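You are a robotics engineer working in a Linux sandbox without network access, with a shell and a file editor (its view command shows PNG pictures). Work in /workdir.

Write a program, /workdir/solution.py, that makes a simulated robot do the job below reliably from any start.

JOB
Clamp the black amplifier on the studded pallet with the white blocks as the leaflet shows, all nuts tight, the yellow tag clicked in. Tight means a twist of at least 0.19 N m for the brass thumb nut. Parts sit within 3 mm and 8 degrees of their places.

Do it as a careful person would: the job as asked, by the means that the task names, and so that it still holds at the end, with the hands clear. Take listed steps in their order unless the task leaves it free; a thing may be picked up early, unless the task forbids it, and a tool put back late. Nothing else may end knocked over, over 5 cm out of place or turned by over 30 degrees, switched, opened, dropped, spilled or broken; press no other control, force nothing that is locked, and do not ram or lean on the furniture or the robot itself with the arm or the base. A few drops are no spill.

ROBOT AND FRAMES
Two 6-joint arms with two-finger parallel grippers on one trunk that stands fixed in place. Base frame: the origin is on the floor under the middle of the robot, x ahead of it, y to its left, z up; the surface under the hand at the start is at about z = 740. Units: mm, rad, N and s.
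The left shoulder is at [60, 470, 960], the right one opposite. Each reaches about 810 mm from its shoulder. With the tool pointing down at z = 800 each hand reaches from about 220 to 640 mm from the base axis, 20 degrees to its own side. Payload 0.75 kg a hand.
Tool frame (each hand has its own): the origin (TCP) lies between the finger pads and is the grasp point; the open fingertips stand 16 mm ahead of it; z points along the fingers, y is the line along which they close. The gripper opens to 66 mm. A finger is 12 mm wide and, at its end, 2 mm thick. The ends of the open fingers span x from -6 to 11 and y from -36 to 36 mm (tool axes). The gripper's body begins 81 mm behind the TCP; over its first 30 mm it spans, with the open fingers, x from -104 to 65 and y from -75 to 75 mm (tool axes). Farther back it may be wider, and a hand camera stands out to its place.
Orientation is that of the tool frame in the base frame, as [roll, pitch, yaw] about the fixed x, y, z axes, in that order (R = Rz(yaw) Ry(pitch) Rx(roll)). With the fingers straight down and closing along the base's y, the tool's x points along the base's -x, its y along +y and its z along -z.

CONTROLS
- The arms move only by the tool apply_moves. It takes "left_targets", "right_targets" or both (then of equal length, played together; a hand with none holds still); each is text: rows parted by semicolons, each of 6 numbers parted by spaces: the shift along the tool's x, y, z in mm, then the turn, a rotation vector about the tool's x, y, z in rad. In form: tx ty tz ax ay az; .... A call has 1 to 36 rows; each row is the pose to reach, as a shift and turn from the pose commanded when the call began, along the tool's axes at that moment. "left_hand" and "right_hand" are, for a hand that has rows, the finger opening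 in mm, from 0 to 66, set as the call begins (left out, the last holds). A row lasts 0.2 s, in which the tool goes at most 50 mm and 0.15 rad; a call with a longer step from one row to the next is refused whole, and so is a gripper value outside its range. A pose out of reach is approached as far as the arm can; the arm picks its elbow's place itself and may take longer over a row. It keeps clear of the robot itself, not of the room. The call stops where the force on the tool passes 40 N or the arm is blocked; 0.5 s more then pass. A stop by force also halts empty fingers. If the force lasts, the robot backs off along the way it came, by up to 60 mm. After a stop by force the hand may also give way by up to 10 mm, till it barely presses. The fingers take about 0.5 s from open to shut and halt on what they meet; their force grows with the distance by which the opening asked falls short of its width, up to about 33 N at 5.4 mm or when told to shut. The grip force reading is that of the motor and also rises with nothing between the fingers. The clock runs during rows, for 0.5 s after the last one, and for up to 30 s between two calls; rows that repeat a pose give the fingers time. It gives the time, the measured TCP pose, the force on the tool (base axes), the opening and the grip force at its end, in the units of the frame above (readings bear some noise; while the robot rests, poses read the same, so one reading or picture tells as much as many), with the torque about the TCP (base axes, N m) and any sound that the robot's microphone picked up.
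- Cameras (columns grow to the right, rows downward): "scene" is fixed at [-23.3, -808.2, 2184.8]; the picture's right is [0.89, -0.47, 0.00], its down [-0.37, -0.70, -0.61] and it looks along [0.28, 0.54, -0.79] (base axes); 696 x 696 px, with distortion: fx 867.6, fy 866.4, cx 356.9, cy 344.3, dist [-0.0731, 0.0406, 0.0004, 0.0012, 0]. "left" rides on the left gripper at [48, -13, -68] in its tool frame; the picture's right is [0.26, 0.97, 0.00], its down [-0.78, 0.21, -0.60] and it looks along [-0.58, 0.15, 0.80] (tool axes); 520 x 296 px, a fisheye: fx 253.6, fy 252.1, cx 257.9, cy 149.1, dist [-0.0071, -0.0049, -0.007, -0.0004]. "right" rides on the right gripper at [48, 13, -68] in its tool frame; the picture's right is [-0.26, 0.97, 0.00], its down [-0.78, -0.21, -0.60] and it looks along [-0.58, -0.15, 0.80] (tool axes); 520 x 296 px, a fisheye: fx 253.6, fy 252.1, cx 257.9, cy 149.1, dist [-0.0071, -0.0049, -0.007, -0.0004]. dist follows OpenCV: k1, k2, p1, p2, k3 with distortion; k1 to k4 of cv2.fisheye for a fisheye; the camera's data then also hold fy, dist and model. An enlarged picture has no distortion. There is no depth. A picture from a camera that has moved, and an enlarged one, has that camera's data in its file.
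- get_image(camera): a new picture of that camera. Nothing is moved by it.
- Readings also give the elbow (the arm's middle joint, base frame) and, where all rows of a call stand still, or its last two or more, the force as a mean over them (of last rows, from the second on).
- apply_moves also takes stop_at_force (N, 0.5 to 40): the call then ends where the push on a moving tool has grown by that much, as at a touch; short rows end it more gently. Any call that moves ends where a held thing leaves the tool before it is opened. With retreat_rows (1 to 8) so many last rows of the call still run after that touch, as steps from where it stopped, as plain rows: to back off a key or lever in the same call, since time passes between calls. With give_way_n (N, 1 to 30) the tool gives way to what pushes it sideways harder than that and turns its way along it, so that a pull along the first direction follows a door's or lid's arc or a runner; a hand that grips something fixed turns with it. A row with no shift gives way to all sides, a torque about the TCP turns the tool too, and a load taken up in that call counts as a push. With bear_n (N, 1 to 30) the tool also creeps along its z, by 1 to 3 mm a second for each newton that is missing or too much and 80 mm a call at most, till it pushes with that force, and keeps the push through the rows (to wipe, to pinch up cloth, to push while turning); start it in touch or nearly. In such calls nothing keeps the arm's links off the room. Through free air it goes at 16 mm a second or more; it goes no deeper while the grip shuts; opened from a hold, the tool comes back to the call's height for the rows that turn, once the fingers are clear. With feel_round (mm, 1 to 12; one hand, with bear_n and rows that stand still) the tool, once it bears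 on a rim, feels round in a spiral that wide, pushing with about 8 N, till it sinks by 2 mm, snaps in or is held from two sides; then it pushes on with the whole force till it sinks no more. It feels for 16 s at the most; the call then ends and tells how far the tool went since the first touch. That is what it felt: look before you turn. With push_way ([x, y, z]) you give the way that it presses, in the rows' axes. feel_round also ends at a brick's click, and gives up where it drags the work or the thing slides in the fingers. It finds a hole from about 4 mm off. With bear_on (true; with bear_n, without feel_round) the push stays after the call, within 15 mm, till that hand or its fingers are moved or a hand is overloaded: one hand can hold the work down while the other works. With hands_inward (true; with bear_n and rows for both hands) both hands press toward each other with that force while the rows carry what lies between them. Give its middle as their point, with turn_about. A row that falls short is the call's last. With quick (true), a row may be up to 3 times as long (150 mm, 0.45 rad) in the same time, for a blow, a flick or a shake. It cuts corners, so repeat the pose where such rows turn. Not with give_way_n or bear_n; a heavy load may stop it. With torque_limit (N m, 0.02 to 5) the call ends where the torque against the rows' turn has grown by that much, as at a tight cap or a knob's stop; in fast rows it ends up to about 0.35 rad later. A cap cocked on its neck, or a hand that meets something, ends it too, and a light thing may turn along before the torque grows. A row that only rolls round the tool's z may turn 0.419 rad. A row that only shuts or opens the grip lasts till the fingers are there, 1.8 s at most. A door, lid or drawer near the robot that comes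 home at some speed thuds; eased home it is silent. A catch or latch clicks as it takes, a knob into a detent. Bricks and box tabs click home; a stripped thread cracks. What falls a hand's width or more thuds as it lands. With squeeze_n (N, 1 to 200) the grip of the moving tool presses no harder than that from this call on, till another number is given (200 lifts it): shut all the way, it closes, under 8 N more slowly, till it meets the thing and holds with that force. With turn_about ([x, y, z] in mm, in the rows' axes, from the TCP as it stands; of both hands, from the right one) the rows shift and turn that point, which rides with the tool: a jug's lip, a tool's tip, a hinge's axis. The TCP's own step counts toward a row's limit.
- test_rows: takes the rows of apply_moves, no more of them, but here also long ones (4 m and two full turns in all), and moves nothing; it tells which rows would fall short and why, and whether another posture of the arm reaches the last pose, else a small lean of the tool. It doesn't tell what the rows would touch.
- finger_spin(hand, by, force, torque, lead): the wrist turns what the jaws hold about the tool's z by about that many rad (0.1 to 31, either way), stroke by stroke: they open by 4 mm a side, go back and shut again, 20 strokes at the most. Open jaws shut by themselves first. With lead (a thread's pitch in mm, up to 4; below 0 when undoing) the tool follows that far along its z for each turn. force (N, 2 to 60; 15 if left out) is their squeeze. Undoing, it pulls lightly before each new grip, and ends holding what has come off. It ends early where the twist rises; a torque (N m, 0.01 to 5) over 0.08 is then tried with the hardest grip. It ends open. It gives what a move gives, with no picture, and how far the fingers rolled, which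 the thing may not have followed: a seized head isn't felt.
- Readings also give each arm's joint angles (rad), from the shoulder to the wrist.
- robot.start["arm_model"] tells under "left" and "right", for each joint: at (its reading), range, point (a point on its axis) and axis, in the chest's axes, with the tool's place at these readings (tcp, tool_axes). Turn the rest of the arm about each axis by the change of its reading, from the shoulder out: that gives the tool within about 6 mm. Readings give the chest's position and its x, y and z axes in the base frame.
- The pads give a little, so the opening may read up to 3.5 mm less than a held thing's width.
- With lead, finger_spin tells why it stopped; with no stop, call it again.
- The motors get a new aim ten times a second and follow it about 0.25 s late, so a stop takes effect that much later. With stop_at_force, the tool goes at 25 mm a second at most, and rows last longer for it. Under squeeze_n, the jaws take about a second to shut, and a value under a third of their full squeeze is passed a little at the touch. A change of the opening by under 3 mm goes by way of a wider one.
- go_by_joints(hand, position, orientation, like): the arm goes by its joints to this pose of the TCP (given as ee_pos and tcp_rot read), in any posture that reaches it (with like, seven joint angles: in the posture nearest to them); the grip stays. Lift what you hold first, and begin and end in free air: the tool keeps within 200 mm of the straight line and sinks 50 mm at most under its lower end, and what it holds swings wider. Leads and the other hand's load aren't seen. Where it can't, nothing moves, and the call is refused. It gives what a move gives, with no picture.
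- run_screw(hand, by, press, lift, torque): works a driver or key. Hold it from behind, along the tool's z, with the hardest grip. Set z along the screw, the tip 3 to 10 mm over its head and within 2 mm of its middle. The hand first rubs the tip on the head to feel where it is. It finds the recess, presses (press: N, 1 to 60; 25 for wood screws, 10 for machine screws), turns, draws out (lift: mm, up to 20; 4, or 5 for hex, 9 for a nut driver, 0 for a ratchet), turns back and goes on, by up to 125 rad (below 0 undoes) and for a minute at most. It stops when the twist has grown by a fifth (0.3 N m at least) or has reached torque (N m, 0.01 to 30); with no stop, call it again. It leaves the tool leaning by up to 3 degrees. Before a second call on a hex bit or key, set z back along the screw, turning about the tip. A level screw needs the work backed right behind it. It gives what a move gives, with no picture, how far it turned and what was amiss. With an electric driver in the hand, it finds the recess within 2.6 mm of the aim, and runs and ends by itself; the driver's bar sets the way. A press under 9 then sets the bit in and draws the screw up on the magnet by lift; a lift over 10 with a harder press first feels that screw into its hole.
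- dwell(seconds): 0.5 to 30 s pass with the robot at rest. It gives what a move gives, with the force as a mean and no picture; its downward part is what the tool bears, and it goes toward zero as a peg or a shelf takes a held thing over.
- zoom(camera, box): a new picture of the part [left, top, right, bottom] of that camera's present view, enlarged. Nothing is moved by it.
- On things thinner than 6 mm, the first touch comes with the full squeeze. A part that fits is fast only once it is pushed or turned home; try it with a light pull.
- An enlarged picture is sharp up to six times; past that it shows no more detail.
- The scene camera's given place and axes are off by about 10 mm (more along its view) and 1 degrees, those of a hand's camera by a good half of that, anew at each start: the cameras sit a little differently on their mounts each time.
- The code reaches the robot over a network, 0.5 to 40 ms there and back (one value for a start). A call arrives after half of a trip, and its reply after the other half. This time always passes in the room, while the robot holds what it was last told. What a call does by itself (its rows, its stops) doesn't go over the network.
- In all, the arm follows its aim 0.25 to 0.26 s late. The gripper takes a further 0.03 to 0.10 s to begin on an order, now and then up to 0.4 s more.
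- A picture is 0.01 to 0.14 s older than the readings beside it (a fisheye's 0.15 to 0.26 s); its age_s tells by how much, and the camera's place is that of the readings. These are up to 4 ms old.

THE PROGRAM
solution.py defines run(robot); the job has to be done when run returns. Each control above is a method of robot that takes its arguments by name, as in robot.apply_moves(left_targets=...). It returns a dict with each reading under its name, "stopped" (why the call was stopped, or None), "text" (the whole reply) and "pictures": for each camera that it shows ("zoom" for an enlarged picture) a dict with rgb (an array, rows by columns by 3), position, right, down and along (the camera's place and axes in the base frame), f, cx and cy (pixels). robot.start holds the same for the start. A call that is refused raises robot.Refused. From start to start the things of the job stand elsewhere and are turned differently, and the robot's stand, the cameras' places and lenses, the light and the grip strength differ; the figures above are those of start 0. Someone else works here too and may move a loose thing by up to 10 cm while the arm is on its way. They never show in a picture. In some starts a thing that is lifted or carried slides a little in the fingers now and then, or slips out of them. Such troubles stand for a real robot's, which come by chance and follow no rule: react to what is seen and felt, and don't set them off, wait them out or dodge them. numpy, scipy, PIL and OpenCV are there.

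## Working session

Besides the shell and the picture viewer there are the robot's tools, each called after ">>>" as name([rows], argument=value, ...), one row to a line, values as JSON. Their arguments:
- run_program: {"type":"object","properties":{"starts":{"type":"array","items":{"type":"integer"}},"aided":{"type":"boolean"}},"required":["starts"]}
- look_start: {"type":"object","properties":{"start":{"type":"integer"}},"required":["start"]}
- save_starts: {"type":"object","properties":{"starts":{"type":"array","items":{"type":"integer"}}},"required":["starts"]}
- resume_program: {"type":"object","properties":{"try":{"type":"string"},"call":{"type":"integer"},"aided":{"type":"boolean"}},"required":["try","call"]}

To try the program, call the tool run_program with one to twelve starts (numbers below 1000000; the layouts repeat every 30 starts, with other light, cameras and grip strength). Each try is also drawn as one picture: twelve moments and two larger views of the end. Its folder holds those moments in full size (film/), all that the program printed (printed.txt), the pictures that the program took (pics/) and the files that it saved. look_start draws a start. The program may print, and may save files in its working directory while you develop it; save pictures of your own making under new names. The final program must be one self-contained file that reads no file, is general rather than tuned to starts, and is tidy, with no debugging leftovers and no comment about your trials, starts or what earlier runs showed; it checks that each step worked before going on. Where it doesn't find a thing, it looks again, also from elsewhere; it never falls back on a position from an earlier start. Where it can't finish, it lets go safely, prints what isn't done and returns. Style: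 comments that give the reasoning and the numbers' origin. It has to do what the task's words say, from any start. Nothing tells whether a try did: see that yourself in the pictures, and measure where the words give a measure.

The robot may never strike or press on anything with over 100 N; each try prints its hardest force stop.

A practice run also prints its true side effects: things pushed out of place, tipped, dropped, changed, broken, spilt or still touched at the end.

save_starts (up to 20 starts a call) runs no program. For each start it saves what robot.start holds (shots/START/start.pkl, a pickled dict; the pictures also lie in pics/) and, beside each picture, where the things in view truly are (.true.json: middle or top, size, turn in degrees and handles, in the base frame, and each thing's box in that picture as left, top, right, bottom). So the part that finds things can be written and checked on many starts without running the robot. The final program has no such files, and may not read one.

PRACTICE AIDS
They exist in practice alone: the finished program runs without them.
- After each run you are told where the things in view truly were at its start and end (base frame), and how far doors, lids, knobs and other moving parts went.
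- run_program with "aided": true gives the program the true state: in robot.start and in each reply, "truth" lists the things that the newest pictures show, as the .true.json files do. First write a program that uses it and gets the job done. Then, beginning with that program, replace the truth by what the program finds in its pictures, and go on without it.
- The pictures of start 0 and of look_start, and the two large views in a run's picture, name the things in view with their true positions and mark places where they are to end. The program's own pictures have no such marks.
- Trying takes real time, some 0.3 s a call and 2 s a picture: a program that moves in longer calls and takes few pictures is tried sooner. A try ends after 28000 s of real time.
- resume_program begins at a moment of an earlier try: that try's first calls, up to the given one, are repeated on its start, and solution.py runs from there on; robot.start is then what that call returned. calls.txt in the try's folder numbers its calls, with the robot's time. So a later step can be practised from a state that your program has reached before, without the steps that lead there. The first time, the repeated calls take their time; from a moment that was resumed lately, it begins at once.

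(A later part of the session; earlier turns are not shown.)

```bash
cd /workdir; cat src/50_room.py
```

```text
# ---------------------------------------------------------------------------
# What is where, and which moves keep clear of it.
# ---------------------------------------------------------------------------

# The board that the robot stands behind (its edge was found with test_rows).
BODY = Shape([[(-400, -900, 0), (198, 900, 838)]])


def link_balls(arm, T):
    """The upper arm and the forearm, with the motor near its end, for the tool at T."""
    q = inverse(arm.shoulder, T)
    elbow = arm.shoulder + UPPER_ARM * (rot_z(q[0]) @ rot_y(q[1] + BEND))[:, 2]
    wrist = T[:3, 3] - HAND * T[:3, 2]
    return np.r_[np.c_[np.linspace(arm.shoulder, elbow, 10), np.full(10, 45)],
                 np.c_[np.linspace(elbow, wrist, 13), [45] * 4 + [32] * 5 + [48] * 3 + [40]]]


class Room:
    """The table, the pallet, the parts and the furniture, as far as they are known."""

    def __init__(self, arms):
        self.arms, self.parts = arms, []
        self.table, self.pallet, self.pallet_lost = TABLE, None, False
        self.front = self.right = self.left = None          # the table's edges
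        self.shelf = self.leaflet = self.brink = None       # each a shape and its pose
        self.lost_at = None                                 # where a part was last seen
        self.glimpses = []                                  # the strange patches of the last search

    def set_table(self, front, right, left):
        self.front, self.right, self.left = front, right, left
        # A shelf's post stands against the table's right edge, 230 mm behind its front;
        # the shelf's boards lie well above and well below the table's top.
        self.shelf = (Shape([[(228, -40, -700), (272, 0, 1200)], [(228, -900, 235), (1000, 0, 1200)]]),
                      flat(front, right, self.table))
        self.brink = Shape([[(-900, -900, -1), (12, 900, PLATE + 1)]]), flat(front, 0, self.table)     # before its front

    def set_leaflet(self, foot):
        """foot lies in the middle of its front edge; it is 420 mm wide and leans back by 35 degrees."""
        self.leaflet = Shape([[(0, -210, -150), (200, 210, 320)]]), foot @ pose(rotation=rot_y(35 * DEG))

    def furniture(self):
        return [thing for thing in ((BODY, np.eye(4)), self.shelf, self.leaflet) if thing]

    def set_pallet(self, T):
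        self.pallet, self.pallet_lost = flat(*T[:2, 3], self.table + PLATE, yaw_of(T)), False
        for part in self.parts:
            if part.place is not None:
                part.T = self.pallet @ part.place

    def on_table(self, point):
        shape, T = self.leaflet
        return (point[0] > self.front and self.right < point[1] < self.left
                and shape.distance(apply(inv(T), point + 30 * UP)) > 0)

    def ground(self, point):
        """The height at which a loose thing lies at this place."""
        x, y, _ = apply(inv(self.pallet), point)
        if self.fitted(AMPLIFIER) and AMPLIFIER.shape.distance((x, y, AMP_TOP - 5)) < 0:
            return self.table + PLATE + REST_SEAT + AMP_TOP
        return self.table + PLATE * (PALLET.distance((x, y, -5)) < 0)

    def laid(self, kind, T, on_ground=True):
        """T, made to lie level in the nearest of the kind's stances, unless it is perched on something."""
        if kind.is_round and abs(T[2, 2]) < 0.9:
            T = T @ flat(0, 0, 0, np.arctan2(T[2, 1], T[2, 0]))
        stance = max(kind.stances, key=lambda stance: stance[2, :3] @ T[2, :3])
        level, ground = T @ inv(stance), self.ground(apply(T, kind.middle))
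        if tilt_of(level) > 6 * DEG or level[2, 3] > ground + 7:
            return T
        return flat(*level[:2, 3], ground if on_ground else level[2, 3], yaw_of(level)) @ stance

    def add(self, part):
        if part:
            self.parts.append(part)

    def drop(self, part):
        self.parts = [other for other in self.parts if other is not part]

    def lose(self, part):
        self.drop(part)
        self.lost_at = part.middle()

    def missing(self):
        """The kinds of which too few are known."""
        known = [part.kind for part in self.parts + [arm.load for arm in self.arms if arm.load]]
        return [kind for kind in STEPS if known.count(kind) < len(kind.places)]

    def unexplained(self):
        """Where something of a missing part's colour was glimpsed."""
        colours, places = [kind.colour for kind in self.missing()], []
        for patch in self.glimpses:
            known = places + [part.middle() for part in self.parts if part.kind.colour == patch.kind.colour]
            if patch.kind.colour in colours and all(norm(patch.place - other) > 12 + patch.kind.radius for other in known):
                places.append(patch.place)
        return places

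    def free_places(self, kind):
        return [place for place in kind.places
                if all(norm(place[:2, 3] - part.place[:2, 3]) > 10 for part in self.fitted(kind))]

    def loose(self, kind=None):
        return [part for part in self.parts if part.place is None and kind in (None, part.kind)]

    def fitted(self, kind=None):
        return [part for part in self.parts if part.place is not None and kind in (None, part.kind)]

    def things(self, without=None):
        return [(PALLET, self.pallet)] + [(part.kind.shape, part.T) for part in self.parts if part is not without]

    def gap(self, some, without=None, extra=()):
        """The least room that the balls leave, less the margin that each kind of obstacle needs."""
        points, radii = some[:, :3], some[:, 3]
        height = points[:, 2] - radii - self.table
        gaps = [height.min() + 1]
        gaps += [(shape.distance(apply(inv(T), points)) - radii).min() - 10 for shape, T in self.furniture()]
        low = height < 100                                  # nothing on the table is taller
        for shape, T in self.things(without) + list(extra):
            near = low & (norm(points - T[:3, 3], axis=1) - radii < shape.extent + 20)
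            if near.any():
                gaps.append((shape.distance(apply(inv(T), points[near])) - radii[near]).min())
        return min(gaps)

    def arm_gap(self, arm, T, hand, without=None, extra=()):
        """The same for an arm, given its hand's balls. The robot keeps the hand off its
        body by the pose that it reads, so that pose has to be clear too."""
        read = moved_balls(forward(arm.shoulder, arm.joints(T)), hand)
        return min(self.gap(np.r_[moved_balls(T, hand), link_balls(arm, T)], without, extra),
                   (BODY.distance(read[:, :3]) - read[:, 3]).min() - 4)

    def roomy_opening(self, arm, T, width, part, at, need):
        """The widest opening at which the hand can come to T round the part, lying at at, and go again."""
        for spare in (16, 10):
            opening = min(round(width + spare), OPEN)
            if all(self.arm_gap(arm, U, hand_balls(opening), part, [(part.kind.shape, at)]) > need
                   for U in (T, backed(T, 10), backed(T, 25), backed(T, 50), lifted(T, 15), lifted(T, 40))):
                return opening
        return None

    def free_spots(self, part, keep_free=()):
        """Level places where the part may wait, with room for the fingers round it."""
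        radius = part.kind.radius
        grid = itertools.product(np.arange(self.front + radius + 15, 640, 30),
                                 np.arange(self.right + radius + 15, self.left - radius - 15, 30))
        spots = np.array([(x, y, self.table) for x, y in grid])
        spots = spots[PALLET.distance(apply(inv(self.pallet), spots)) > radius + 12]
        if radius < 45 and not keep_free:
            spots = np.r_[spots, apply(self.pallet, [(x, y, 0) for x in (-108, 108) for y in (-90, -45, 0, 45, 90)]
                                       + [(x, y, 0) for x in (-60, 0, 60) for y in (-85, 85)])]
        posts = [(Shape(cylinders=PALLET.cylinders), self.pallet)]
        for shape, T in posts + self.things(part)[1:] + self.furniture() + list(keep_free):
            spots = spots[shape.distance(apply(inv(T), spots + 5 * UP)) > radius + 12]
        for place in self.unexplained():
            spots = spots[norm(spots - place, axis=1) > radius + 55]
        return spots


# ---------------------------------------------------------------------------
# Planning. Many parts lie where only a leaning hand gets at them, or beyond
# the arm that can fit them; those are put down on the way and taken anew.
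# ---------------------------------------------------------------------------

Move = collections.namedtuple("Move", "part arm grasp width slant openings target is_last cost")
REGRASP = 1.5           # putting a part down on the way counts as much as this strain


def strains(room, kind, poses):
    """The strain by arm, pose of the part, spin and grasp."""
    spun = poses[:, None] @ kind.spins
    table = np.full((len(room.arms), *spun.shape[:2], len(kind.grasps)), np.inf, np.float32)
    rise = np.einsum("isj,gjk->isgk", spun[..., 2, :], kind.grasps)    # of the tool's axes, and its height
    # The jaws close level, unless the part is perched, and the hand comes from above.
    askew = abs(rise[..., 1])
    i, s, g = np.nonzero((askew < 0.2 + askew.min((1, 2), keepdims=True).clip(0, 0.4)) & (rise[..., 2] < -0.55))
    hand, floors = np.r_[hand_balls(30)[:12], GRIPPER], (poses[:, 2, :3] @ kind.points.T).min(1) + poses[:, 2, 3]
    is_high = (rise[i, s, g, :3] @ hand[:, :3].T - hand[:, 3]).min(1, initial=99) + rise[i, s, g, 3] > floors[i]
    i, s, g = i[is_high], s[is_high], g[is_high]
    for a, arm in enumerate(room.arms):
        table[a, i, s, g] = arm.strain(spun[i, s] @ kind.grasps[g])
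    return table


def cheapest_chain(room, parts, goals, waits, need, barred):
    """The first move of the least awkward way from one of the parts to one of the goals.

    Costs come from the reach alone; clearance is checked only along the cheapest
    way, and a grasp that fails is struck out.
    """
    kind = parts[0].kind
    poses = np.array([part.T for part in parts] + list(goals) + list(waits))
    first, ends = len(parts), len(parts) + len(goals)
    table, openings = strains(room, kind, poses), {}
    # Fitting needs a steady hand, a good view and a square grasp.
    table[:, first:ends] = 3 * table[:, first:ends] + np.where(kind.slants > 0, np.inf, kind.blindness)
    table += kind.tolls / 2                                 # it counts at both ends of a move
    for a, i, s, g in np.argwhere(np.isfinite(table[:, :first])):
        table[a, i, s, g] += 2 * REGRASP * barred(room.arms[a], parts[i], kind.spins[s] @ kind.grasps[g])
    # A part that waits on the pallet may be in the way there, and is seen less well.
    pause = np.array([REGRASP * (1.5 if room.ground(T[:3, 3]) > room.table else 1) for T in waits])
    used = np.nonzero(np.isfinite(table).any((0, 1, 2)))[0]
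    cost = table.min(2)[..., used]
    for _ in range(400 if len(used) else 0):
        to_go = np.full(len(poses), np.inf, np.float32)
        to_go[first:ends] = 0
        for _ in range(4 if len(waits) else 0):
            held = (cost + to_go[:, None]).min(1)
            to_go[ends:] = (cost[:, ends:] + held[:, None]).min((0, 2)) + pause
        held = (cost + to_go[:, None]).min(1)
        total = cost[:, :first] + held[:, None]
        if not np.isfinite(total.min()):
            break
        a, i, g = np.unravel_index(total.argmin(), total.shape)
        part, chain = parts[i], []
        while True:
            j = (cost[a, :, g] + to_go).argmin()
            chain += [(a, n, table[a, n, :, used[g]].argmin(), used[g]) for n in (i, j)]
            if j < ends:
                break
            i, (a, g) = j, np.unravel_index((cost[:, j] + held).argmin(), held.shape)
        for a, i, s, g in chain:
            if (a, i, s, g) not in openings:
                openings[a, i, s, g] = room.roomy_opening(room.arms[a], poses[i] @ kind.spins[s] @ kind.grasps[g],
                                                          kind.widths[g] + kind.slants[g], part, poses[i], need)
            if openings[a, i, s, g] is None:
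                table[a, i, s, g] = np.inf
                cost[a, i] = table[a, i].min(0)[used]
        if all(openings[link] for link in chain):
            (a, _, take, g), (_, j, put, _) = chain[:2]
            return Move(part, room.arms[a], kind.spins[take] @ kind.grasps[g], kind.widths[g], kind.slants[g],
                        [openings[link] for link in chain[:2]], poses[j] @ kind.spins[put] @ inv(kind.spins[take]),
                        j < ends, total.min())
    return None


def lying_at(kind, stances, spots):
    """Poses of a part at the spots, in the stances and at every twelfth of a turn."""
    return [shifted(turn @ stance, spot) for stance in stances for spot in spots
            for turn in (TURNS[:1] if kind.is_round and abs(stance[2, 2]) > 0.99 else TURNS[::2])]


def plan(room, parts, goals, barred=lambda *_: False):
    """The next move that brings one of the parts (of one kind) towards one of the goals."""
    kind = parts[0].kind
    stances = kind.stances if any(tilt_of(part.T) > 20 * DEG for part in parts) else kind.stances[:1]
    for need in (2.2, 1.0):
        move = cheapest_chain(room, parts, goals, [], need, barred)
        if move is None or move.cost > REGRASP + 0.3:
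            spots = room.free_spots(parts[0] if len(parts) == 1 else Part(kind, None))
            # The spots that both arms reach best, on the pallet and off it, and some for either arm.
            far = np.array([[arm.radius(spot) for spot in spots] for arm in room.arms])
            chosen = [np.argsort(far.max(0))[:8], np.argsort(far.max(0) + 50 * (spots[:, 2] - room.table))[:14],
                      *np.argsort(abs(far - 450) + 0.5 * far[::-1], axis=1)[:, :6]]
            # A fallen part has many stances to be tried, so it gets fewer spots.
            chosen = np.unique(np.concatenate([some[::min(len(stances), 3)] for some in chosen]))
            waits = lying_at(kind, stances, spots[chosen])
            move = cheapest_chain(room, parts, goals, waits, need, barred)
        if move:
            return move
    return None
```

```bash
cd /workdir; cat src/55_route.py src/70_handling.py
```

```text
def raised(arm, T, some, level):
    """T lifted till the balls are above the level, and drawn in if the arm needs that."""
    some = moved_balls(T, some)
    return arm.nearest(lifted(T, max(0, level - (some[:, 2] - some[:, 3]).min())))


def route(room, arm, goal, opening):
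    """Poses that lead up, across and down to the goal. A load is carried as low as
    is safe, in case it slips. Where the straight way is barred, the hand goes by
    way of a place in front of the robot and turns there."""
    some = hand_balls(opening) if arm.load is None else np.r_[
        hand_balls(round(arm.opening)), np.pad(apply(arm.hold, arm.load.kind.points), ((0, 0), (0, 1)))]

    def gap(a, b):
        poses = [arm.tool(q) for q in arm.line(arm.joints(a), arm.joints(b), 15)]
        return min(room.arm_gap(arm, T, some) for T in poses)

    start, options = arm.tool(), []
    hub = (330, 130 * arm.side, room.table)
    turns = [pointing(hub, arm.heading(hub), 0, np.clip(arm.joints(T)[5], -2.8, 2.8)) for T in (start, goal)]
    # A moving tool strays by some 10 mm; at the ends only the room that is there can be asked for.
    first, last = (min(gap(T, T), 12) - 2 for T in (start, goal))
    for via, height in itertools.product(([], turns), (45, 62, 82, 130) if arm.load else (85, 130)):
        poses = [raised(arm, T, some, room.table + height) for T in (start, *via, goal)]
        spare = min(gap(start, poses[0]) - first, gap(poses[-1], goal) - last,
                    *(gap(a, b) - 12 for a, b in zip(poses, poses[1:])))
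        options.append((spare, poses + [goal]))
        if spare >= 0:
            break
    spare, poses = max(options, key=lambda option: option[0])
    log("route", arm.name, spare, len(options), poses)
    if spare < -12:
        raise Trouble(f"the {arm.name} hand has no free way")
    return poses




# ---------------------------------------------------------------------------
# Looking and handling. Each step is checked; one that fails raises Trouble.
# ---------------------------------------------------------------------------

# Where a hand looks over the table from, clear of the shelf: distance from the shoulder,
# heading inwards, further turn and lean (degrees). The open fingers hide part of each view.
LOOKOUTS = [(300, 55, 10, 0), (280, 45, -10, 15), (190, 25, -15, 18), (190, 25, -10, -12)]
NUT_GRIP = 36.3         # the TCP above a nut's underside: the fingertips then cover its head
NUT_WIDTH = 24.5
NUT_OPENING = 35        # the fingers then pass the amplifier as they turn back
STROKE = 2.6            # the wrist turns a nut from this far back to this far on
# The twist that is read holds the wrist's friction and some noise. A nut is tightened to FIRM;
# should the fingers slip before that, it is enough to pass the 0.19 N m asked for in two strokes.
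FRICTION = 0.07
TIGHT, FIRM = 0.19 + FRICTION + 0.04, 0.19 + FRICTION + 0.12


def lookout(arm, radius, heading, turn=0, lean=0, height=110):
    heading *= -arm.side * DEG
    return pointing(arm.shoulder + rot_z(heading) @ (radius, 0, height), heading - arm.side * turn * DEG, lean * DEG)


def parking(arm):
    return lookout(arm, 180, 20, height=50)


def over_nut(arm, T, roll, height):
    return pointing(T[:3, 3] + height * UP, arm.heading(T[:3, 3]), 0, roll)


def apart(A, B):
    """How far two poses of a part are apart, in mm at 30 mm from its middle."""
    step = step_of(inv(A) @ B)
    return norm(step[:3]) + 30 * norm(step[3:])


class Hands:
    def __init__(self, room):
        self.room, self.arms = room, room.arms

    def travel(self, arm, goal, opening=None):
        """Go there through free air; only one hand is over the table at a time."""
        for other in self.arms:
            if other is not arm:
                self.park(other)
        self.move(arm, goal, opening)

    def move(self, arm, goal, opening):
        arm.set_aim()
        arm.go(*route(self.room, arm, goal, opening or round(arm.opening)), opening=opening, rest=4)

    def park(self, arm):
        if norm(arm.miss(parking(arm))[:3]) > 30:
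            self.move(arm, parking(arm), None if arm.load else OPEN)

    # -- Looking ------------------------------------------------------------

    def see_load(self, arm, picture):
        """Measure how the load lies in the fingers: it can slide, and swing between the pads."""
        shape, pads, best = arm.load.kind.shape, pose((PAD, 0, FINGER_TIP - 4)), None
        for scale, swing in ((1, 0), (3, 0), (2, -15), (2, 15), (2, -30), (2, 30), (2, -45), (2, 45)):
            hold = pads @ pose(rotation=rot_y(swing * DEG)) @ inv(pads) @ arm.hold
            doubt = carried(inv(hold), spread((2 * scale, 1, 2 * scale), (1.5, 3 * scale, 2)))
            fit = fit_in_room(picture, shape, arm.tool() @ hold, doubt)
            is_held = shape.distance((inv(fit.T) @ arm.tool() @ pads)[:3, 3]) < 5
            if best is None or (fit.share > best.share + 0.06 and fit.merit > best.merit
                                and is_held and (fit.sure or swing == 0)):
                best = fit
            if best.share > 0.82:
                break
        log("note", "load", round(best.share, 2), (step_of(arm.tool() @ arm.hold) * 0 + step_of(inv(arm.hold) @ inv(arm.tool()) @ best.T) / [1, 1, 1, DEG, DEG, DEG]).round().astype(int).tolist())
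        if best.good:
            arm.hold = inv(arm.tool()) @ best.T
            picture.open[painted(picture, silhouette(picture, arm.load.kind.points, best.T), 3)] = 0
        return best.good

    def see_pallet(self, picture):
        """The pallet's pose as this very picture has it, so that the arm's errors cancel."""
        room, parts = self.room, self.room.things()[1:]
        # A calibrated camera has the pallet's height right to 0.5 mm, and its tilt to 0.1 degrees.
        for doubt in (spread((2, 2, 0.8), (0.15, 0.15, 0.7)), spread((9, 9, 1), (0.2, 0.2, 3.5))):
            fit = fit_in_room(picture, PALLET, room.pallet, doubt, parts)
            # Where it juts out over the white floor, its edges needn't be seen.
            if fit.good or (fit.matched > 25 and
                            fit_in_room(picture, PALLET, fit.T, spread(0.1, 0.1), parts + [room.brink]).share > 0.7):
                room.set_pallet(fit.T)
                return fit.T
        room.pallet_lost = True
        raise Trouble("the pallet isn't where it was")

    def see_parts(self, arm, picture):
        """Bring the loose parts in view up to date; gives the poses of those near the hand."""
        room, seen = self.room, {}
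        forget_missing(room, picture)
        for patch in strange_patches(room, picture):
            if patch.is_whole and norm(patch.place - picture.pose[:3, 3]) < 300:
                room.add(identify(room, picture, patch))
        for part in room.loose():
            if norm(part.middle() - arm.tool()[:3, 3]) < 110 + part.kind.radius:
                fit = refit(room, picture, part)
                if fit.good:
                    seen[part] = room.laid(part.kind, fit.T, on_ground=False)
                    part.T = room.laid(part.kind, fit.T)
        return seen

    def scan(self, arm):
        """Look for parts from where the hand is; each strange patch is enlarged to tell what it is."""
        room, picture = self.room, arm.look()
        if room.pallet_lost:
            fit = find_pallet(picture)
            if fit is None:
                return
            room.set_pallet(picture.pose @ fit.T)
        forget_missing(room, picture)
        for patch in strange_patches(room, picture):
            room.glimpses.append(patch)
            middle, half = middle_of(patch.outline), max(44, 0.8 * np.ptp(patch.outline, axis=0).max())
            is_near = norm(patch.place - picture.pose[:3, 3]) < (720 if patch.place[1] * arm.side > -60 else 350)
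            is_new = not any(cv2.pointPolygonTest(silhouette(picture, part.kind.points, part.T), middle, False) > 0
                             for part in room.loose())
            if patch.is_whole and is_near and is_new and room.missing():
                box = np.clip([middle - half, middle + half], 0, picture.size - 1)
                close = arm.look(box.astype(int).ravel().tolist())
                for kind in STEPS:                          # one kind after the other: a label isn't a block
                    for other in strange_patches(room, close):
                        if other.kind is kind and other.is_whole:
                            room.add(identify(room, close, other))

    def view_of(self, point, distance, roll):
        """The arm and the pose, if there are any, that show a point just ahead of the open fingers."""
        # The camera stands 48 mm beside and 68 mm behind the TCP; the point is 26 degrees off the tool's z.
        stand = pose(((distance + 68) * np.tan(26 * DEG) - 48, 0, -distance))
        views = [(arm, pointing(point, arm.heading(point), lean, roll) @ stand)
                 for arm, lean in itertools.product(self.arms, (-0.25, 0, 0.3, 0.6))]
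        return sorted(((arm, T) for arm, T in views
                       if arm.reaches(T) and self.room.arm_gap(arm, T, hand_balls(OPEN)) > 6),
                      key=lambda view: view[0].strain(view[1]))[:1]

    def search_views(self):
        """Where a thing was last seen, the table from afar, whatever was glimpsed, then all of it closely."""
        room = self.room
        for roll in (0, 2.4) * (room.lost_at is not None):
            yield from self.view_of((*room.lost_at[:2], room.table), 170, roll)
        for arm, view in itertools.product(self.arms, LOOKOUTS):
            yield arm, lookout(arm, *view)
        for roll in (0, 1.6, -1.6):
            for place in room.unexplained()[:4]:
                yield from self.view_of(place, 120, roll)
        for roll in (1.4, -1.4):
            yield from self.view_of(room.pallet[:3, 3], 170, roll)
        for y, x in itertools.product(np.linspace(room.right + 90, room.left - 90, 5), (room.front + 100, 580)):
            yield from self.view_of((x, y, room.table), 190, 0)

    def search(self):
        """Look about till nothing is missing."""
        room = self.room
        room.glimpses = []
        for arm, T in self.search_views():
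            if not room.pallet_lost and not room.missing():
                break
            self.travel(arm, T, OPEN)
            self.scan(arm)
        room.lost_at = None

    # -- Taking and putting down ----------------------------------------------

    def close_on(self, arm, T, width, slant=0):
        arm.go(backed(T, 1), step=6)
        arm.settle(T, tries=3)
        arm.grip(0)
        if not width - 3.5 < arm.opening < width + slant + 1.5:     # the pads give by up to 3.5 mm
            raise Trouble(f"the {arm.name} fingers closed to {arm.opening} mm instead of {width}")

    def pick(self, move):
        """Take the part; gives False if it lies so differently that the plan must be made anew."""
        arm, part, planned = move.arm, move.part, move.part.T
        self.travel(arm, arm.nearest(backed(planned @ move.grasp, 55)), move.openings[0])
        for last in (False, True):
            T = self.see_parts(arm, arm.look()).get(part)
            if T is None:
                self.room.lose(part)
                raise Trouble(f"a {part.kind.name} isn't where it was")
            if (apart(planned, T) > 12 or not arm.reaches(T @ move.grasp)
                    or self.room.arm_gap(arm, part.T @ move.grasp, hand_balls(move.openings[0])) < 0.5):
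                return False
            if not last:
                arm.go(arm.nearest(backed(T @ move.grasp, 24)), step=10, rest=3)
                arm.settle(arm.nearest(backed(T @ move.grasp, 24)), 1.5, 2)
        self.close_on(arm, T @ move.grasp, move.width, move.slant)
        self.room.drop(part)
        if move.slant and arm.opening < move.width + 0.3 * move.slant:     # the jaws have turned it square
            T = T @ flat(0, 0, 0, wrap(4 * np.arctan2(move.grasp[1, 1], move.grasp[0, 1])) / 4)
        arm.load, arm.hold, arm.taken_at = part, inv(arm.tool()) @ T, arm.tool()
        arm.go(arm.nearest(lifted(arm.tool(), max(25, part.kind.entry + 6))), step=8)
        arm.sounds.clear()
        return True

    def let_go(self, arm, opening):
        """Open and draw back along the fingers; the load stays where it is."""
        part = arm.load
        arm.relax()
        arm.grip(opening)
        if part:
            part.T, arm.load = self.room.laid(part.kind, arm.tool() @ arm.hold), None
            self.room.add(part)
        arm.go(backed(arm.tool(), 20), step=8, rest=0)
        arm.go(arm.nearest(backed(arm.tool(), 30)), step=15, rest=4)

    def hover(self, arm, target, height):
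        T = arm.nearest(lifted(target @ inv(arm.hold), height))
        if not arm.reaches(T):
            raise Trouble(f"the {arm.load.kind.name} lies too badly in the fingers")
        self.travel(arm, T)

    def put_down(self, arm, target, opening):
        self.hover(arm, target, 25)
        picture = arm.look()
        self.see_load(arm, picture)
        self.see_parts(arm, picture)
        for shift in [np.zeros(3)] + [mm * turn[:3, 0] for mm in (6, 12) for turn in TURNS[::3]]:
            goal = shifted(target, shift) @ inv(arm.hold)
            load = np.pad(apply(lifted(goal, 3) @ arm.hold, arm.load.kind.points), ((0, 0), (0, 1)))
            if (arm.reaches(goal) and self.room.gap(load) > 0
                    and self.room.arm_gap(arm, lifted(goal, 2), hand_balls(opening)) > 0):
                break
        else:
            raise Trouble(f"there is no room to put the {arm.load.kind.name} down")
        arm.go(lifted(goal, 4), step=6)
        arm.settle(lifted(goal, 4), 1.2, 2)
        arm.go(lifted(goal, -2), step=2, rest=2)            # a little too low, so that it surely stands
        self.let_go(arm, opening)
        self.see_parts(arm, arm.look())

    def set_aside(self, arm):
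        """Put the load down as it lies in the fingers, upright if that can be done."""
        room, part = self.room, arm.load
        spots = room.free_spots(part)
        spots = spots[np.argsort(norm(spots - arm.tool()[:3, 3], axis=1))[:40]]
        targets = (np.array(lying_at(part.kind, part.kind.stances, spots))[:, None] @ part.kind.spins).reshape(-1, 4, 4)
        cost = (arm.strain(targets @ inv(arm.hold)) + 0.003 * norm(targets[:, :3, 3] - arm.tool()[:3, 3], axis=1)
                + 2 * REGRASP * (targets[:, 2, 2] < 0.99) + 0.5 * np.array([room.ground(T[:3, 3]) > room.table for T in targets]))
        for target in targets[np.argsort(cost)[:min(400, np.isfinite(cost).sum())]]:
            opening = room.roomy_opening(arm, target @ inv(arm.hold), round(arm.opening) + 2, part, target, 0)
            if opening:
                return self.put_down(arm, target, opening)
        self.put_back(arm)

    def put_back(self, arm):
        """The last resort: let go of the load where it was taken, and look for it anew."""
        part = arm.load
        self.travel(arm, arm.nearest(lifted(arm.taken_at, 25)))
        arm.go(lifted(arm.taken_at, 1), step=4)
        self.let_go(arm, min(arm.opening + 12, OPEN))
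        self.room.lose(part)

    # -- Fitting --------------------------------------------------------------

    def lower(self, arm, goal, kind):
        """Bring the load down onto its seat; tells whether it got there."""
        def height():
            return -arm.miss(goal)[2]

        def feel():
            arm.play([arm.aim] * 3, bear_n=8, feel_round=3, push_way=(-arm.tool()[2, :3]).tolist())

        # The tag's chamfer need only be in the ring's: it is pushed home after it is let go.
        inside = kind.entry - (1.4 if kind is TAG else 2.5)
        arm.go(lifted(goal, kind.entry + 3), step=4)
        arm.settle(lifted(goal, kind.entry + 3), 0.6)
        arm.go(lifted(goal, kind.entry - 7), step=2, rest=2)
        log("lower", kind.name, "entry", height(), arm.miss(goal))
        if height() > inside:
            arm.press(6)
            log("lower", kind.name, "pressed", height(), arm.miss(goal))
        if height() > inside:
            feel()
            log("lower", kind.name, "felt", height(), arm.miss(goal))
        if height() > inside or kind is TAG:
            return height() < inside
        if height() > 1:
            arm.go(lifted(goal, -3), step=4, rest=2)
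            log("lower", kind.name, "home", height(), arm.miss(goal))
        if height() > 4 and kind is BLOCK:
            self.clear_flange(arm, goal)
            log("lower", kind.name, "cam", height(), arm.miss(goal))
        if height() > 4:
            feel()
            log("lower", kind.name, "felt home", height(), arm.miss(goal))
        if height() > 2:
            arm.press(6)
            log("lower", kind.name, "pressed home", height(), arm.miss(goal))
        return height() < 3.5

    def clear_flange(self, arm, goal):
        """The amplifier has 1 mm of play to either side, and a block passes its flange by
        only 0.5 mm. Turned by 12.5 degrees each way on its stud, the block's lip pushes
        the amplifier back to the middle; then the block is rocked down past the flange."""
        stud = goal @ arm.hold @ flat(0, BLOCK_HOLE, 0)
        path = [(0, 14), (6, 14), (10, 14), (12.5, 14), (0, 14), (-6, 14), (-10, 14), (-12.5, 14),
                (-3, 13), (-3, 7), (0, 6), (2.5, 6), (0, -3)]
        arm.go(*(stud @ flat(0, 0, height, turn * DEG) @ inv(stud) @ goal for turn, height in path), step=4, rest=2)

    def fit(self, arm, target, opening):
        """Put the load on its place; load and pallet are measured in one picture."""
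        room, part, kind = self.room, arm.load, arm.load.kind
        place = inv(room.pallet) @ target
        self.hover(arm, target, kind.entry + 13)
        for _ in range(4):
            picture = arm.look()
            if not self.see_load(arm, picture):
                break
            goal = self.see_pallet(picture) @ place @ inv(arm.hold)
            if not arm.reaches(goal) or room.arm_gap(arm, lifted(goal, 1.5), hand_balls(opening)) < -1.5:
                break
            above = arm.nearest(lifted(goal, kind.entry + 13))
            if norm(arm.miss(above)[:2]) < 8 and norm(arm.miss(above)[3:]) < 0.08:
                if self.lower(arm, goal, kind) or kind is TAG and self.snapped():
                    self.let_go(arm, opening)
                    part.place = place
                    if kind is TAG and not self.snapped():
                        self.push_in(arm, apply(goal @ arm.hold, TAG_TOP * UP), opening)
                    return self.check_fitted(arm, part)
                arm.go(lifted(arm.tool(), kind.entry + 13 + arm.miss(goal)[2]), step=5)
                arm.set_aim()
            arm.go(above, step=8, rest=4)
        raise Trouble(f"the {kind.name} doesn't go into its place")

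    def check_fitted(self, arm, part):
        """Look whether the part sits as it should, from other sides too if need be."""
        room = self.room
        for other, T in [(arm, None)] + [view for roll in (1.4, -1.4, 0)
                                         for view in self.view_of(part.middle(), 75, roll)]:
            if T is not None:
                self.travel(other, T, OPEN)
            picture = other.look()
            seat = self.see_pallet(picture) @ part.place
            fit = fit_in_room(picture, part.kind.shape, seat, spread((1, 1, 1.5), (1.5, 1.5, 3)), room.things(part))
            log("fitted", part.kind.name, step_of(inv(seat) @ fit.T), fit.share)
            if fit.good and sits(part.kind, seat, fit.T):
                return
        room.lose(part)
        raise Trouble(f"a {part.kind.name} doesn't sit right")

    # -- Making fast ------------------------------------------------------------

    def snapped(self):
        """A catch snaps as it takes and pops as it lets go, so the latest sound tells."""
        return self.arms[0].sounds[-1:] in (["snap"], ["click"])

    def push_in(self, arm, top, opening):
        """Press the tag down with the shut fingers, harder and harder; it snaps at 5 to 7 N.
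        Pressed while it is held, or off its middle, it might jam and take the pallet along."""
        R = arm.tool()[:3, :3]
        T = pose(top, R) @ pose((-PAD + np.clip(40 * R[2, 0], -4, 4), 0, -FINGER_TIP))      # their lower edge
        arm.set_aim()
        arm.grip(0)
        for force in (7, 11, 16, 22):
            if not self.snapped():
                arm.go(lifted(T, 7), step=8)
                arm.settle(lifted(T, 7))
                arm.go(T, step=2)
                arm.press(force)
                log("note", "click", force, self.snapped(), arm.miss(T)[:3].round(1).tolist())
        self.let_go(arm, 0)
        arm.grip(opening)

    def check_tag(self, tag):
        """A tag that lies in its ring and hasn't snapped is taken out and fitted anew."""
        tag.done = self.snapped()
        if not tag.done:
            tag.place = None
            raise Trouble("the tag hasn't clicked in")

    def grip_nut(self, arm, nut, roll, height, ahead=0):
        """Take hold of a nut on its stud, with the TCP so high over its underside and so far behind its axis."""
        arm.set_aim()
        arm.roll(roll, rest=3)
        picture = arm.look()
        T = self.see_pallet(picture) @ nut.place
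        fit = fit_in_room(picture, NUT.shape, T, spread((0.7, 0.7, 0.7), 0.3), self.room.things(nut))
        log("note", "nut", round(fit.share, 2), (inv(T) @ fit.T)[:3, 3].round(1).tolist())
        T = over_nut(arm, fit.T if fit.good else T, roll, height) @ pose((-ahead, 0, 0))
        self.close_on(arm, T, NUT_WIDTH - 1, 1)

    def run_down(self, arm, nut):
        """One long stroke of the wrist on a nut that still turns freely."""
        self.grip_nut(arm, nut, -STROKE, NUT_GRIP)
        # Fingers that slip round a seated nut work their way off it, so the stroke ends by torque.
        speed = 0.4 if nut.place[2, 3] > BLOCK_TOP + 1.6 else 0.25
        stopped = arm.roll(STROKE, speed, torque_limit=0.08)["stopped"]
        sunk = (arm.q[5] + STROKE) / (2 * np.pi)            # the thread's pitch is 1 mm
        nut.place = lifted(nut.place, -min(sunk, nut.place[2, 3] - BLOCK_TOP))
        nut.seated = bool(stopped) or nut.place[2, 3] < BLOCK_TOP + 0.1
        log("stroke", nut.place[2, 3], nut.seated, arm.twist, arm.q[5], arm.opening, arm.reply["stopped"])
        arm.relax()
        arm.grip(NUT_OPENING)

    def wrench(self, arm, nut):
        """One short stroke on a seated nut, in steps of 4 degrees (0.04 N m); gives the greatest twist.

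        The fingertips may slip at 0.22 N m, so the nut is taken deep in the jaws, where they
        hold twice that. They then have room only while they close along the amplifier's side.
        """
        along = wrap(2 * (arm.heading(nut.T[:3, 3]) - yaw_of(self.room.pallet)) + np.pi) / 2
        self.grip_nut(arm, nut, along - 0.4, NUT_GRIP - 14.5, 2)
        twist = 0
        for _ in range(12):
            arm.roll(arm.aim[5] + 0.07, rest=0)
            twist = max(twist, arm.twist)
            log("wrench", arm.twist, arm.aim[5] - arm.q[5], arm.q[5])
            if twist >= FIRM:
                break
        log("stroke", nut.place[2, 3], nut.seated, arm.twist, arm.q[5], arm.opening, None)
        arm.relax()
        arm.grip(NUT_OPENING)
        arm.go(lifted(arm.tool(), 20), step=8, rest=3)
        return twist

    def tighten(self, nut):
        arm = min(self.arms, key=lambda arm: arm.radius(nut.middle()))
        self.travel(arm, over_nut(arm, nut.T, -STROKE, NUT_GRIP + 25), NUT_OPENING)
        twists = []
        for _ in range(16):                                 # 7 turns take 9 strokes
            if not nut.seated:
                self.run_down(arm, nut)
                continue
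            twists.append(self.wrench(arm, nut))
            nut.seated = twists[-1] > FRICTION + 0.1
            nut.done = twists[-1] >= FIRM or sum(twist > TIGHT for twist in twists) > 1
            if nut.done:
                return arm.go(arm.nearest(lifted(arm.tool(), 25)), step=15)
        raise Trouble("a nut doesn't get tight")

    # -- The pallet -----------------------------------------------------------

    def drag(self, shift, yaw):
        """Slide the pallet by a shift: by the amplifier once that is clamped, else by the
        free stud that turns it most nearly to the given yaw."""
        room = self.room
        studs = [Part(STUD, room.pallet @ flat(*place[:2, 3], 0)) for place in room.free_places(NUT)]
        studs.sort(key=lambda stud: abs(wrap(yaw_of(dragged(room.pallet, stud.T[:3, 3], shift)) - yaw))
                   + 0.001 * min(arm.radius(stud.T[:3, 3]) for arm in self.arms))
        is_clamped = sum(nut.done for nut in room.fitted(NUT)) >= 2
        for handle in (room.fitted(AMPLIFIER) if is_clamped else []) + studs:
            kind, place = handle.kind, inv(room.pallet) @ handle.T
            cost = strains(room, kind, np.array([handle.T, shifted(handle.T, 1.3 * shift)])).sum(1)
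            for a, s, g in sorted(np.argwhere(np.isfinite(cost)), key=lambda index: cost[tuple(index)]):
                arm, grasp = self.arms[a], kind.spins[s] @ kind.grasps[g]
                opening = room.roomy_opening(arm, handle.T @ grasp, kind.widths[g], handle, handle.T, 2)
                end = shifted(handle.T @ grasp, 1.3 * shift)
                if opening and room.arm_gap(arm, end, GRIPPER) > 0:
                    self.travel(arm, arm.nearest(backed(handle.T @ grasp, 45)), opening)
                    T = self.see_pallet(arm.look()) @ place @ grasp
                    arm.go(arm.nearest(backed(T, 24)), step=10)
                    self.close_on(arm, T, kind.widths[g])
                    start = arm.tool()
                    # The soft arm trails by about 12 mm under the pallet's friction.
                    arm.go(shifted(start, shift * (1 + 12 / norm(shift))), step=5, rest=3)
                    room.set_pallet(dragged(room.pallet, handle.T[:3, 3], -arm.miss(start)[:3]))
                    self.let_go(arm, opening)
                    self.see_pallet(arm.look())
                    return
        raise Trouble("the pallet can't be got hold of")


def dragged(pallet, point, shift):
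    """Where the pallet gets to when a point of it is pulled. Its friction is spread
    as if 150 mm from its middle (measured), which sets how much it turns."""
    lever = (point - pallet[:3, 3]) * (1, 1, 0)
    turn = rot_z(np.cross(lever, shift)[2] / (150 ** 2 + lever @ lever))
    return pose(pallet[:3, 3] + shift + lever - turn @ lever, turn @ pallet[:3, :3])
```

```bash
cd /workdir; cat src/80_job.py src/40_parts.py
```

```text
# ---------------------------------------------------------------------------
# The job.
# ---------------------------------------------------------------------------

# A nut is turned by an upright hand, which reaches 599 mm from its shoulder and is
# steady to about this far. The pallet is drawn nearer for the work if need be.
STEADY_REACH = 582.0
AT_HOME = 30.0          # the pallet is slid back to within this much: 50 mm are allowed
MOST_STEPS = 150        # the job takes 20 to 35 steps if nothing goes wrong
MOST_TROUBLES = 8       # with no headway between them


class Job:
    def __init__(self, robot):
        sounds = []
        self.arms = [Arm(robot, "left", sounds), Arm(robot, "right", sounds)]
        self.room = Room(self.arms)
        self.hands = Hands(self.room)
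        self.home = None                # where the pallet stood
        self.failed = []                # the moves that went wrong
        self.move = None                # the move in hand

    def prepare(self):
        """Find the pallet, calibrate on it, and map the furniture."""
        room, views = self.room, []
        for arm in self.arms:           # straight back first: the shelf may be beside a hand
            arm.set_aim()
            arm.go(shifted(arm.tool(), (min(0, 230 - arm.tool()[0, 3]), 0, 0)), parking(arm), opening=OPEN)
        for arm in self.arms:
            for view in LOOKOUTS:
                arm.go(lookout(arm, *view), rest=4)
                picture = arm.look()
                picture.green = arm.green = table_colour(picture) if arm.green is None else arm.green
                views.append((arm, arm.q, picture))
            arm.go(parking(arm))
        found = ((picture, find_pallet(picture)) for first in range(len(LOOKOUTS))
                 for _, _, picture in views[first::len(LOOKOUTS)])
        picture, fit = next(((picture, fit) for picture, fit in found if fit), (None, None))
        if fit is None:
            raise Trouble("the pallet isn't found")
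        rough = picture.pose @ fit.T
        calibration = Calibration(self.arms, flat(*rough[:2, 3], TABLE + PLATE, yaw_of(rough)))
        for arm in self.arms:
            arm.go(lookout(arm, *LOOKOUTS[0]))
            views_taken = calibration.tour(arm)
            arm.go(lookout(arm, *LOOKOUTS[0]), parking(arm))
            if views_taken < 6:
                raise Trouble(f"the {arm.name} camera doesn't make out the pallet")
        log("cal", calibration.x, (calibration.residuals(calibration.x) ** 2).sum(), len(calibration.views))
        room.table = calibration.x[26] - PLATE
        room.set_pallet(flat(*calibration.x[24:]))
        for arm, q, picture in views:
            picture.pose = arm.tool(q) @ arm.eye()
        map_furniture(room, [picture for _, _, picture in views])
        self.home = room.pallet
        self.hands.search()
        return True

    def reach(self, pallet):
        """How far the worst stud is from the nearer shoulder."""
        return max(min(arm.radius(stud) for arm in self.arms) for stud in apply(pallet, np.pad(STUDS, ((0, 0), (0, 1)))))

    def in_the_way(self, shift):
        """The loose parts that the pallet would come near; it sways by some 10 mm when it is pulled."""
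        found = []
        for part in self.room.loose():
            points = apply(part.T, part.kind.points) * (1, 1, 0) + (self.room.table + 5) * UP
            if min(PALLET.distance(apply(inv(shifted(self.room.pallet, s * shift)), points)).min()
                   for s in np.linspace(0.3, 1.1, 5)) < 12:
                found.append(part)
        return found

    def working_shift(self):
        """The pallet's least troublesome shift that brings all studs well within reach,
        but no nearer to the robot's body than a hand has room for."""
        options = []
        for y in range(-150, 151, 10):
            for x in range(0, -250, -5):
                shift = np.array([x, y, 0.0])
                pallet = shifted(self.room.pallet, shift)
                if self.reach(pallet) < STEADY_REACH - 10:
                    options.append((norm(shift) + 40 * len(self.in_the_way(shift)) + 3 * max(0, 355 - pallet[0, 3]), shift))
                    break
        return min(options, key=lambda option: option[0])[1]

    def slide_pallet(self, shift):
        """One step towards shifting the pallet: put a part out of its way, or pull it a bit."""
        room = self.room
        for part in self.in_the_way(shift):
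            path = [(PALLET, shifted(room.pallet, s * shift)) for s in (0.4, 0.8, 1.2)]
            spots = room.free_spots(part, path)
            spots = spots[np.argsort(norm(spots - part.middle(), axis=1))[:16]]
            return self.carry([part], lying_at(part.kind, part.kind.stances[:1], spots), False)
        self.hands.drag(shift / np.ceil(norm(shift) / 50), yaw_of(self.home))

    def carry(self, parts, goals, are_places):
        """One move of one of the parts towards one of the goals."""
        def barred(arm, part, grasp):
            return any(arm is move.arm and part is move.part and apart(grasp, move.grasp) < 10 for move in self.failed)

        move = self.move = plan(self.room, parts, goals, barred)
        if move is None:
            for part in parts:
                self.room.lose(part)
            raise Trouble(f"no way is found to move a {parts[0].kind.name}")
        log("move", move.part.kind.name, move.arm.name, move.part.T, move.grasp, move.target, move.is_last, move.openings)
        if self.hands.pick(move):
            if move.is_last and are_places:
                self.hands.fit(move.arm, move.target, move.openings[1])
            else:
                self.hands.put_down(move.arm, move.target, move.openings[1])

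    def step(self):
        """Do the next thing that the leaflet asks for; gives False when nothing is left."""
        room, hands = self.room, self.hands
        slack = next((part for part in room.fitted() if not part.done), None)
        kind = slack.kind if slack else next((kind for kind in STEPS if room.free_places(kind)), None)
        holder = next((arm for arm in self.arms if arm.load), None)
        if holder:
            hands.set_aside(holder)
        elif room.pallet_lost or room.lost_at is not None:
            hands.search()
            if room.pallet_lost:
                raise Trouble("the pallet isn't found")
        elif kind and not slack and not room.loose(kind):
            hands.search()
            if room.free_places(kind) and not room.loose(kind):
                raise Trouble(f"no {kind.name} is found")
        elif kind not in (TAG, None) and self.reach(room.pallet) > STEADY_REACH + 8 * bool(room.fitted()):
            self.slide_pallet(self.working_shift())
        elif slack:
            (hands.tighten if kind is NUT else hands.check_tag)(slack)
        elif kind:
            self.carry(room.loose(kind), [room.pallet @ place for place in room.free_places(kind)], True)
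        elif norm(self.home[:2, 3] - room.pallet[:2, 3]) > AT_HOME:
            shift = self.home[:3, 3] - room.pallet[:3, 3]
            self.slide_pallet(shift * (1 - 12 / norm(shift)))
        else:
            return False
        return True

    def recover(self):
        """After a step has gone wrong: note what has slipped away, and free the empty hands."""
        if self.move:
            self.failed.append(self.move)
        for arm in self.arms:
            if arm.load and arm.grip(0) and arm.opening < arm.load.kind.widths.min() - 4:
                log("note", "lost", arm.load.kind.name, arm.tool()[:3, 3].round())
                arm.load, self.room.lost_at = None, arm.tool()[:3, 3]
            if arm.load is None and arm.tool()[2, 3] < self.room.table + 110:
                self.hands.let_go(arm, np.clip(arm.opening + 14, NUT_OPENING, OPEN))

    def attempt(self, action, *arguments):
        """Do something; gives None if it goes wrong, else whether there is more to do."""
        try:
            return bool(action(*arguments))
        except (Trouble, self.arms[0].robot.Refused, np.linalg.LinAlgError) as trouble:
            print("Trouble:", trouble)
            log("trouble", str(trouble))
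            return None

    def left_to_do(self):
        room = self.room
        if self.home is None:
            return ["the whole job"]
        return ([f"fitting a {kind.name}" for kind in STEPS for _ in room.free_places(kind)]
                + [f"making a {part.kind.name} fast" for part in room.fitted() if not part.done]
                + ["sliding the pallet back"] * int(norm(self.home[:2, 3] - room.pallet[:2, 3]) > AT_HOME))

    def run(self):
        troubles = collections.Counter()                    # by how much was left to do
        for _ in range(MOST_STEPS):
            self.move = None
            if self.home is not None: log("step", self.arms[0].reply["clock"], self.arms[1].reply["clock"], snapshot(self))
            if max(arm.reply["clock"] for arm in self.arms) > 4000: break
            more = self.attempt(self.prepare if self.home is None else self.step)
            if more is None:
                troubles[tuple(self.left_to_do())] += 1
                self.attempt(self.recover)
            if more is False or MOST_TROUBLES in troubles.values():
                break
        for arm in self.arms * (self.home is not None):
            for unload in (self.hands.set_aside, self.hands.put_back):
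                if arm.load:
                    self.attempt(unload, arm)
            self.attempt(self.hands.park, arm)
        print("Not done: " + ", ".join(self.left_to_do()) if self.left_to_do() else "Done.")


def run(robot):
    Job(robot).run()
# ---------------------------------------------------------------------------
# The kinds of parts: how each may be held, and where it belongs.
# ---------------------------------------------------------------------------

GREEN, WHITE, BLACK, BLUE, GOLD, GREY = range(1, 7)     # the classes of a pixel's colour
ACROSS_X, ACROSS_Y = rot_z(np.pi / 2), np.eye(3)
TURNS = np.array([flat(0, 0, 0, a) for a in np.arange(24) * np.pi / 12])


def stances(shape, is_round):
    """The poses in which a shape lies still on a level ground, the upright one first:
    on those faces of its hull that have its centre of mass well above them."""
    ring = [(np.cos(a), np.sin(a)) for a in np.arange(0.5, 24) * np.pi / 12]
    corners = np.array([corner for box in shape.boxes for corner in itertools.product(*box.T)]
                       + [(x + r * c, y + r * s, z) for x, y, r, *ends in shape.cylinders for c, s in ring for z in ends])
    inside = np.random.default_rng(0).uniform(corners.min(0), corners.max(0), (20000, 3))
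    centre = inside[shape.distance(inside) < 0].mean(0)
    faces = np.unique(ConvexHull(corners).equations.round(3) + 0.0, axis=0)
    found = [np.eye(4)]
    for *down, offset in faces:
        foot = centre - (centre @ down + offset) * np.array(down)
        if (faces[:, :3] @ foot + faces[:, 3]).max() < 0.05 and not any(
                abs(T[2, 2] + down[2]) < 0.1 if is_round else T[2, :3] @ down < -0.99 for T in found):
            R = Rotation.align_vectors([-UP], [down])[0].as_matrix()
            found.append(pose((0, 0, -offset) - (R @ centre) * (1, 1, 0), R))
    return found


# A way to hold a part: the closing axis, the width there, the middle of the faces that are
# held, how far past that the fingertips go along the part's x, y and z, what the planner is
# charged for a second-best hold, and by how many degrees the jaws are set askew.
Hold = collections.namedtuple("Hold", "way width middle depth toll skew", defaults=(0, 0))


def or_askew(hold):
    """A part that no square grasp reaches is taken askew, if only to bring it to a better place."""
    return [hold] + [hold._replace(toll=1.5 + abs(skew) / 20, skew=skew) for skew in (-28, -14, 14, 28)]


class Kind:
    """Each hold gives grasps (tool poses in the part's frame) all round its closing axis.

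    entry is how far above its seat the part first meets the pin, stud or wall that
    guides it, places are its seats in the pallet's frame, and view is the angle from
    its z (degrees) under which the hand's camera measures it best.
    """

    def __init__(self, name, shape, colour, holds, entry=0.0, places=(), view=35, is_round=False):
        self.name, self.shape, self.colour = name, shape, colour
        self.entry, self.places, self.is_round = entry, places, is_round
        self.spins = TURNS if is_round else TURNS[:1]       # turns that make no difference
        rows = []
        for hold, pitch, flip in itertools.product(holds, np.arange(48) * np.pi / 24, (0, np.pi)):
            R = rot_z(hold.skew * DEG) @ hold.way @ rot_y(pitch) @ rot_z(flip)
            grasp = pose(hold.middle + hold.depth * R[:, 2], R) @ pose((-PAD, 0, -FINGER_TIP))
            # Held askew by the edges of the 10 mm pads, the part is wider by this much.
            slant = (hold.width + 10 * np.sin(abs(hold.skew) * DEG)) / np.cos(hold.skew * DEG) - hold.width
            hand = moved_balls(grasp, hand_balls(round(hold.width + slant + 10)))
            if (shape.distance(hand[:, :3]) - hand[:, 3]).min() > 1:
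                rows.append((grasp, hold.width, slant, hold.toll))
        self.grasps, self.widths, self.slants, self.tolls = map(np.array, zip(*rows))
        # The camera looks at the fingertips from 35 degrees beside the tool's z.
        self.blindness = (np.arccos(self.grasps[:, 2, :3] @ rot_y(-35 * DEG) @ -UP) / DEG - view) ** 2 / 2000
        self.stances = stances(shape, is_round)
        self.points = shape.samples[::1 + len(shape.samples) // 150, :3]
        self.middle = (self.points.min(0) + self.points.max(0)) / 2
        self.radius = norm(self.points - self.middle, axis=1).max()


# The holds with a toll of 1 are for parts that have fallen over.
REST = Kind("blue rest", rest_shape(), BLUE,
            [*or_askew(Hold(ACROSS_X, 32, (0, 0, 6.3), (0, 4, 3.5))), Hold(ACROSS_X, 32, (0, 0, 5), (0, 2, 2), 1),
             *(Hold(ACROSS_Y, 8, (0, y, 14), (2, 0, 2), 0.3) for y in (32, -32))],      # by a cheek
            PIN_TOP, [flat(68, 0, 0), flat(-68, 0, 0, np.pi)])
AMPLIFIER = Kind("black amplifier", amplifier_shape(), BLACK, [Hold(ACROSS_Y, 54, (0, 0, 15), (4, 0, 7))],
                 10.0, [flat(0, 0, REST_SEAT)], view=20)
BLOCK = Kind("white block", block_shape(), WHITE,
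             [Hold(ACROSS_X, 42, (0, -7.8, 9.5), (0, 2, 4.5)), *or_askew(Hold(ACROSS_Y, 26, (0, 0, 13.5), (4, 0, 1.5))),
              Hold(ACROSS_X, 42, (0, -4, 9), (0, 2, 2), 1)],
             STUD_TOP, [flat(x, y, 0, np.pi * (y > 0)) @ flat(0, -BLOCK_HOLE, 0) for x, y in STUDS])
# A nut slides onto its stud's plain end till it meets the thread, 7 mm above the block.
NUT = Kind("thumb nut", nut_shape(), GOLD,
           [Hold(ACROSS_Y, 24.5, (0, 0, 24), (2.5, 0, 4)), Hold(ACROSS_Y, 12, (0, 0, 9), (2, 0, 2), 1)],
           7.5, [flat(x, y, STUD_TOP - 7.5) for x, y in STUDS], view=45, is_round=True)
TAG = Kind("yellow tag", tag_shape(), GOLD,
           [Hold(ACROSS_Y, 26, (0, 0, 11.5), (2.5, 0, 2.5)), Hold(ACROSS_Y, 26, (0, 0, 7.5), (2.5, 0, 2), 1)],
           RING_TOP, [flat(*RING, 0)], is_round=True)
STUD = Kind("stud", stud_shape(), GREY, [Hold(ACROSS_Y, 6, (0, 0, 25), (2, 0, 4))], is_round=True)
STEPS = [REST, AMPLIFIER, BLOCK, NUT, TAG]              # in the leaflet's order


class Part:
    """A loose part has a pose of its own; a fitted one has a place on the pallet."""

    def __init__(self, kind, T, place=None):
        self.kind, self.T, self.place = kind, T, place
        self.done = kind not in (NUT, TAG)                  # these two have to be made fast as well
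        self.seated = False                                 # a nut that has been run down to its block

    def middle(self):
        return apply(self.T, self.kind.middle)
```

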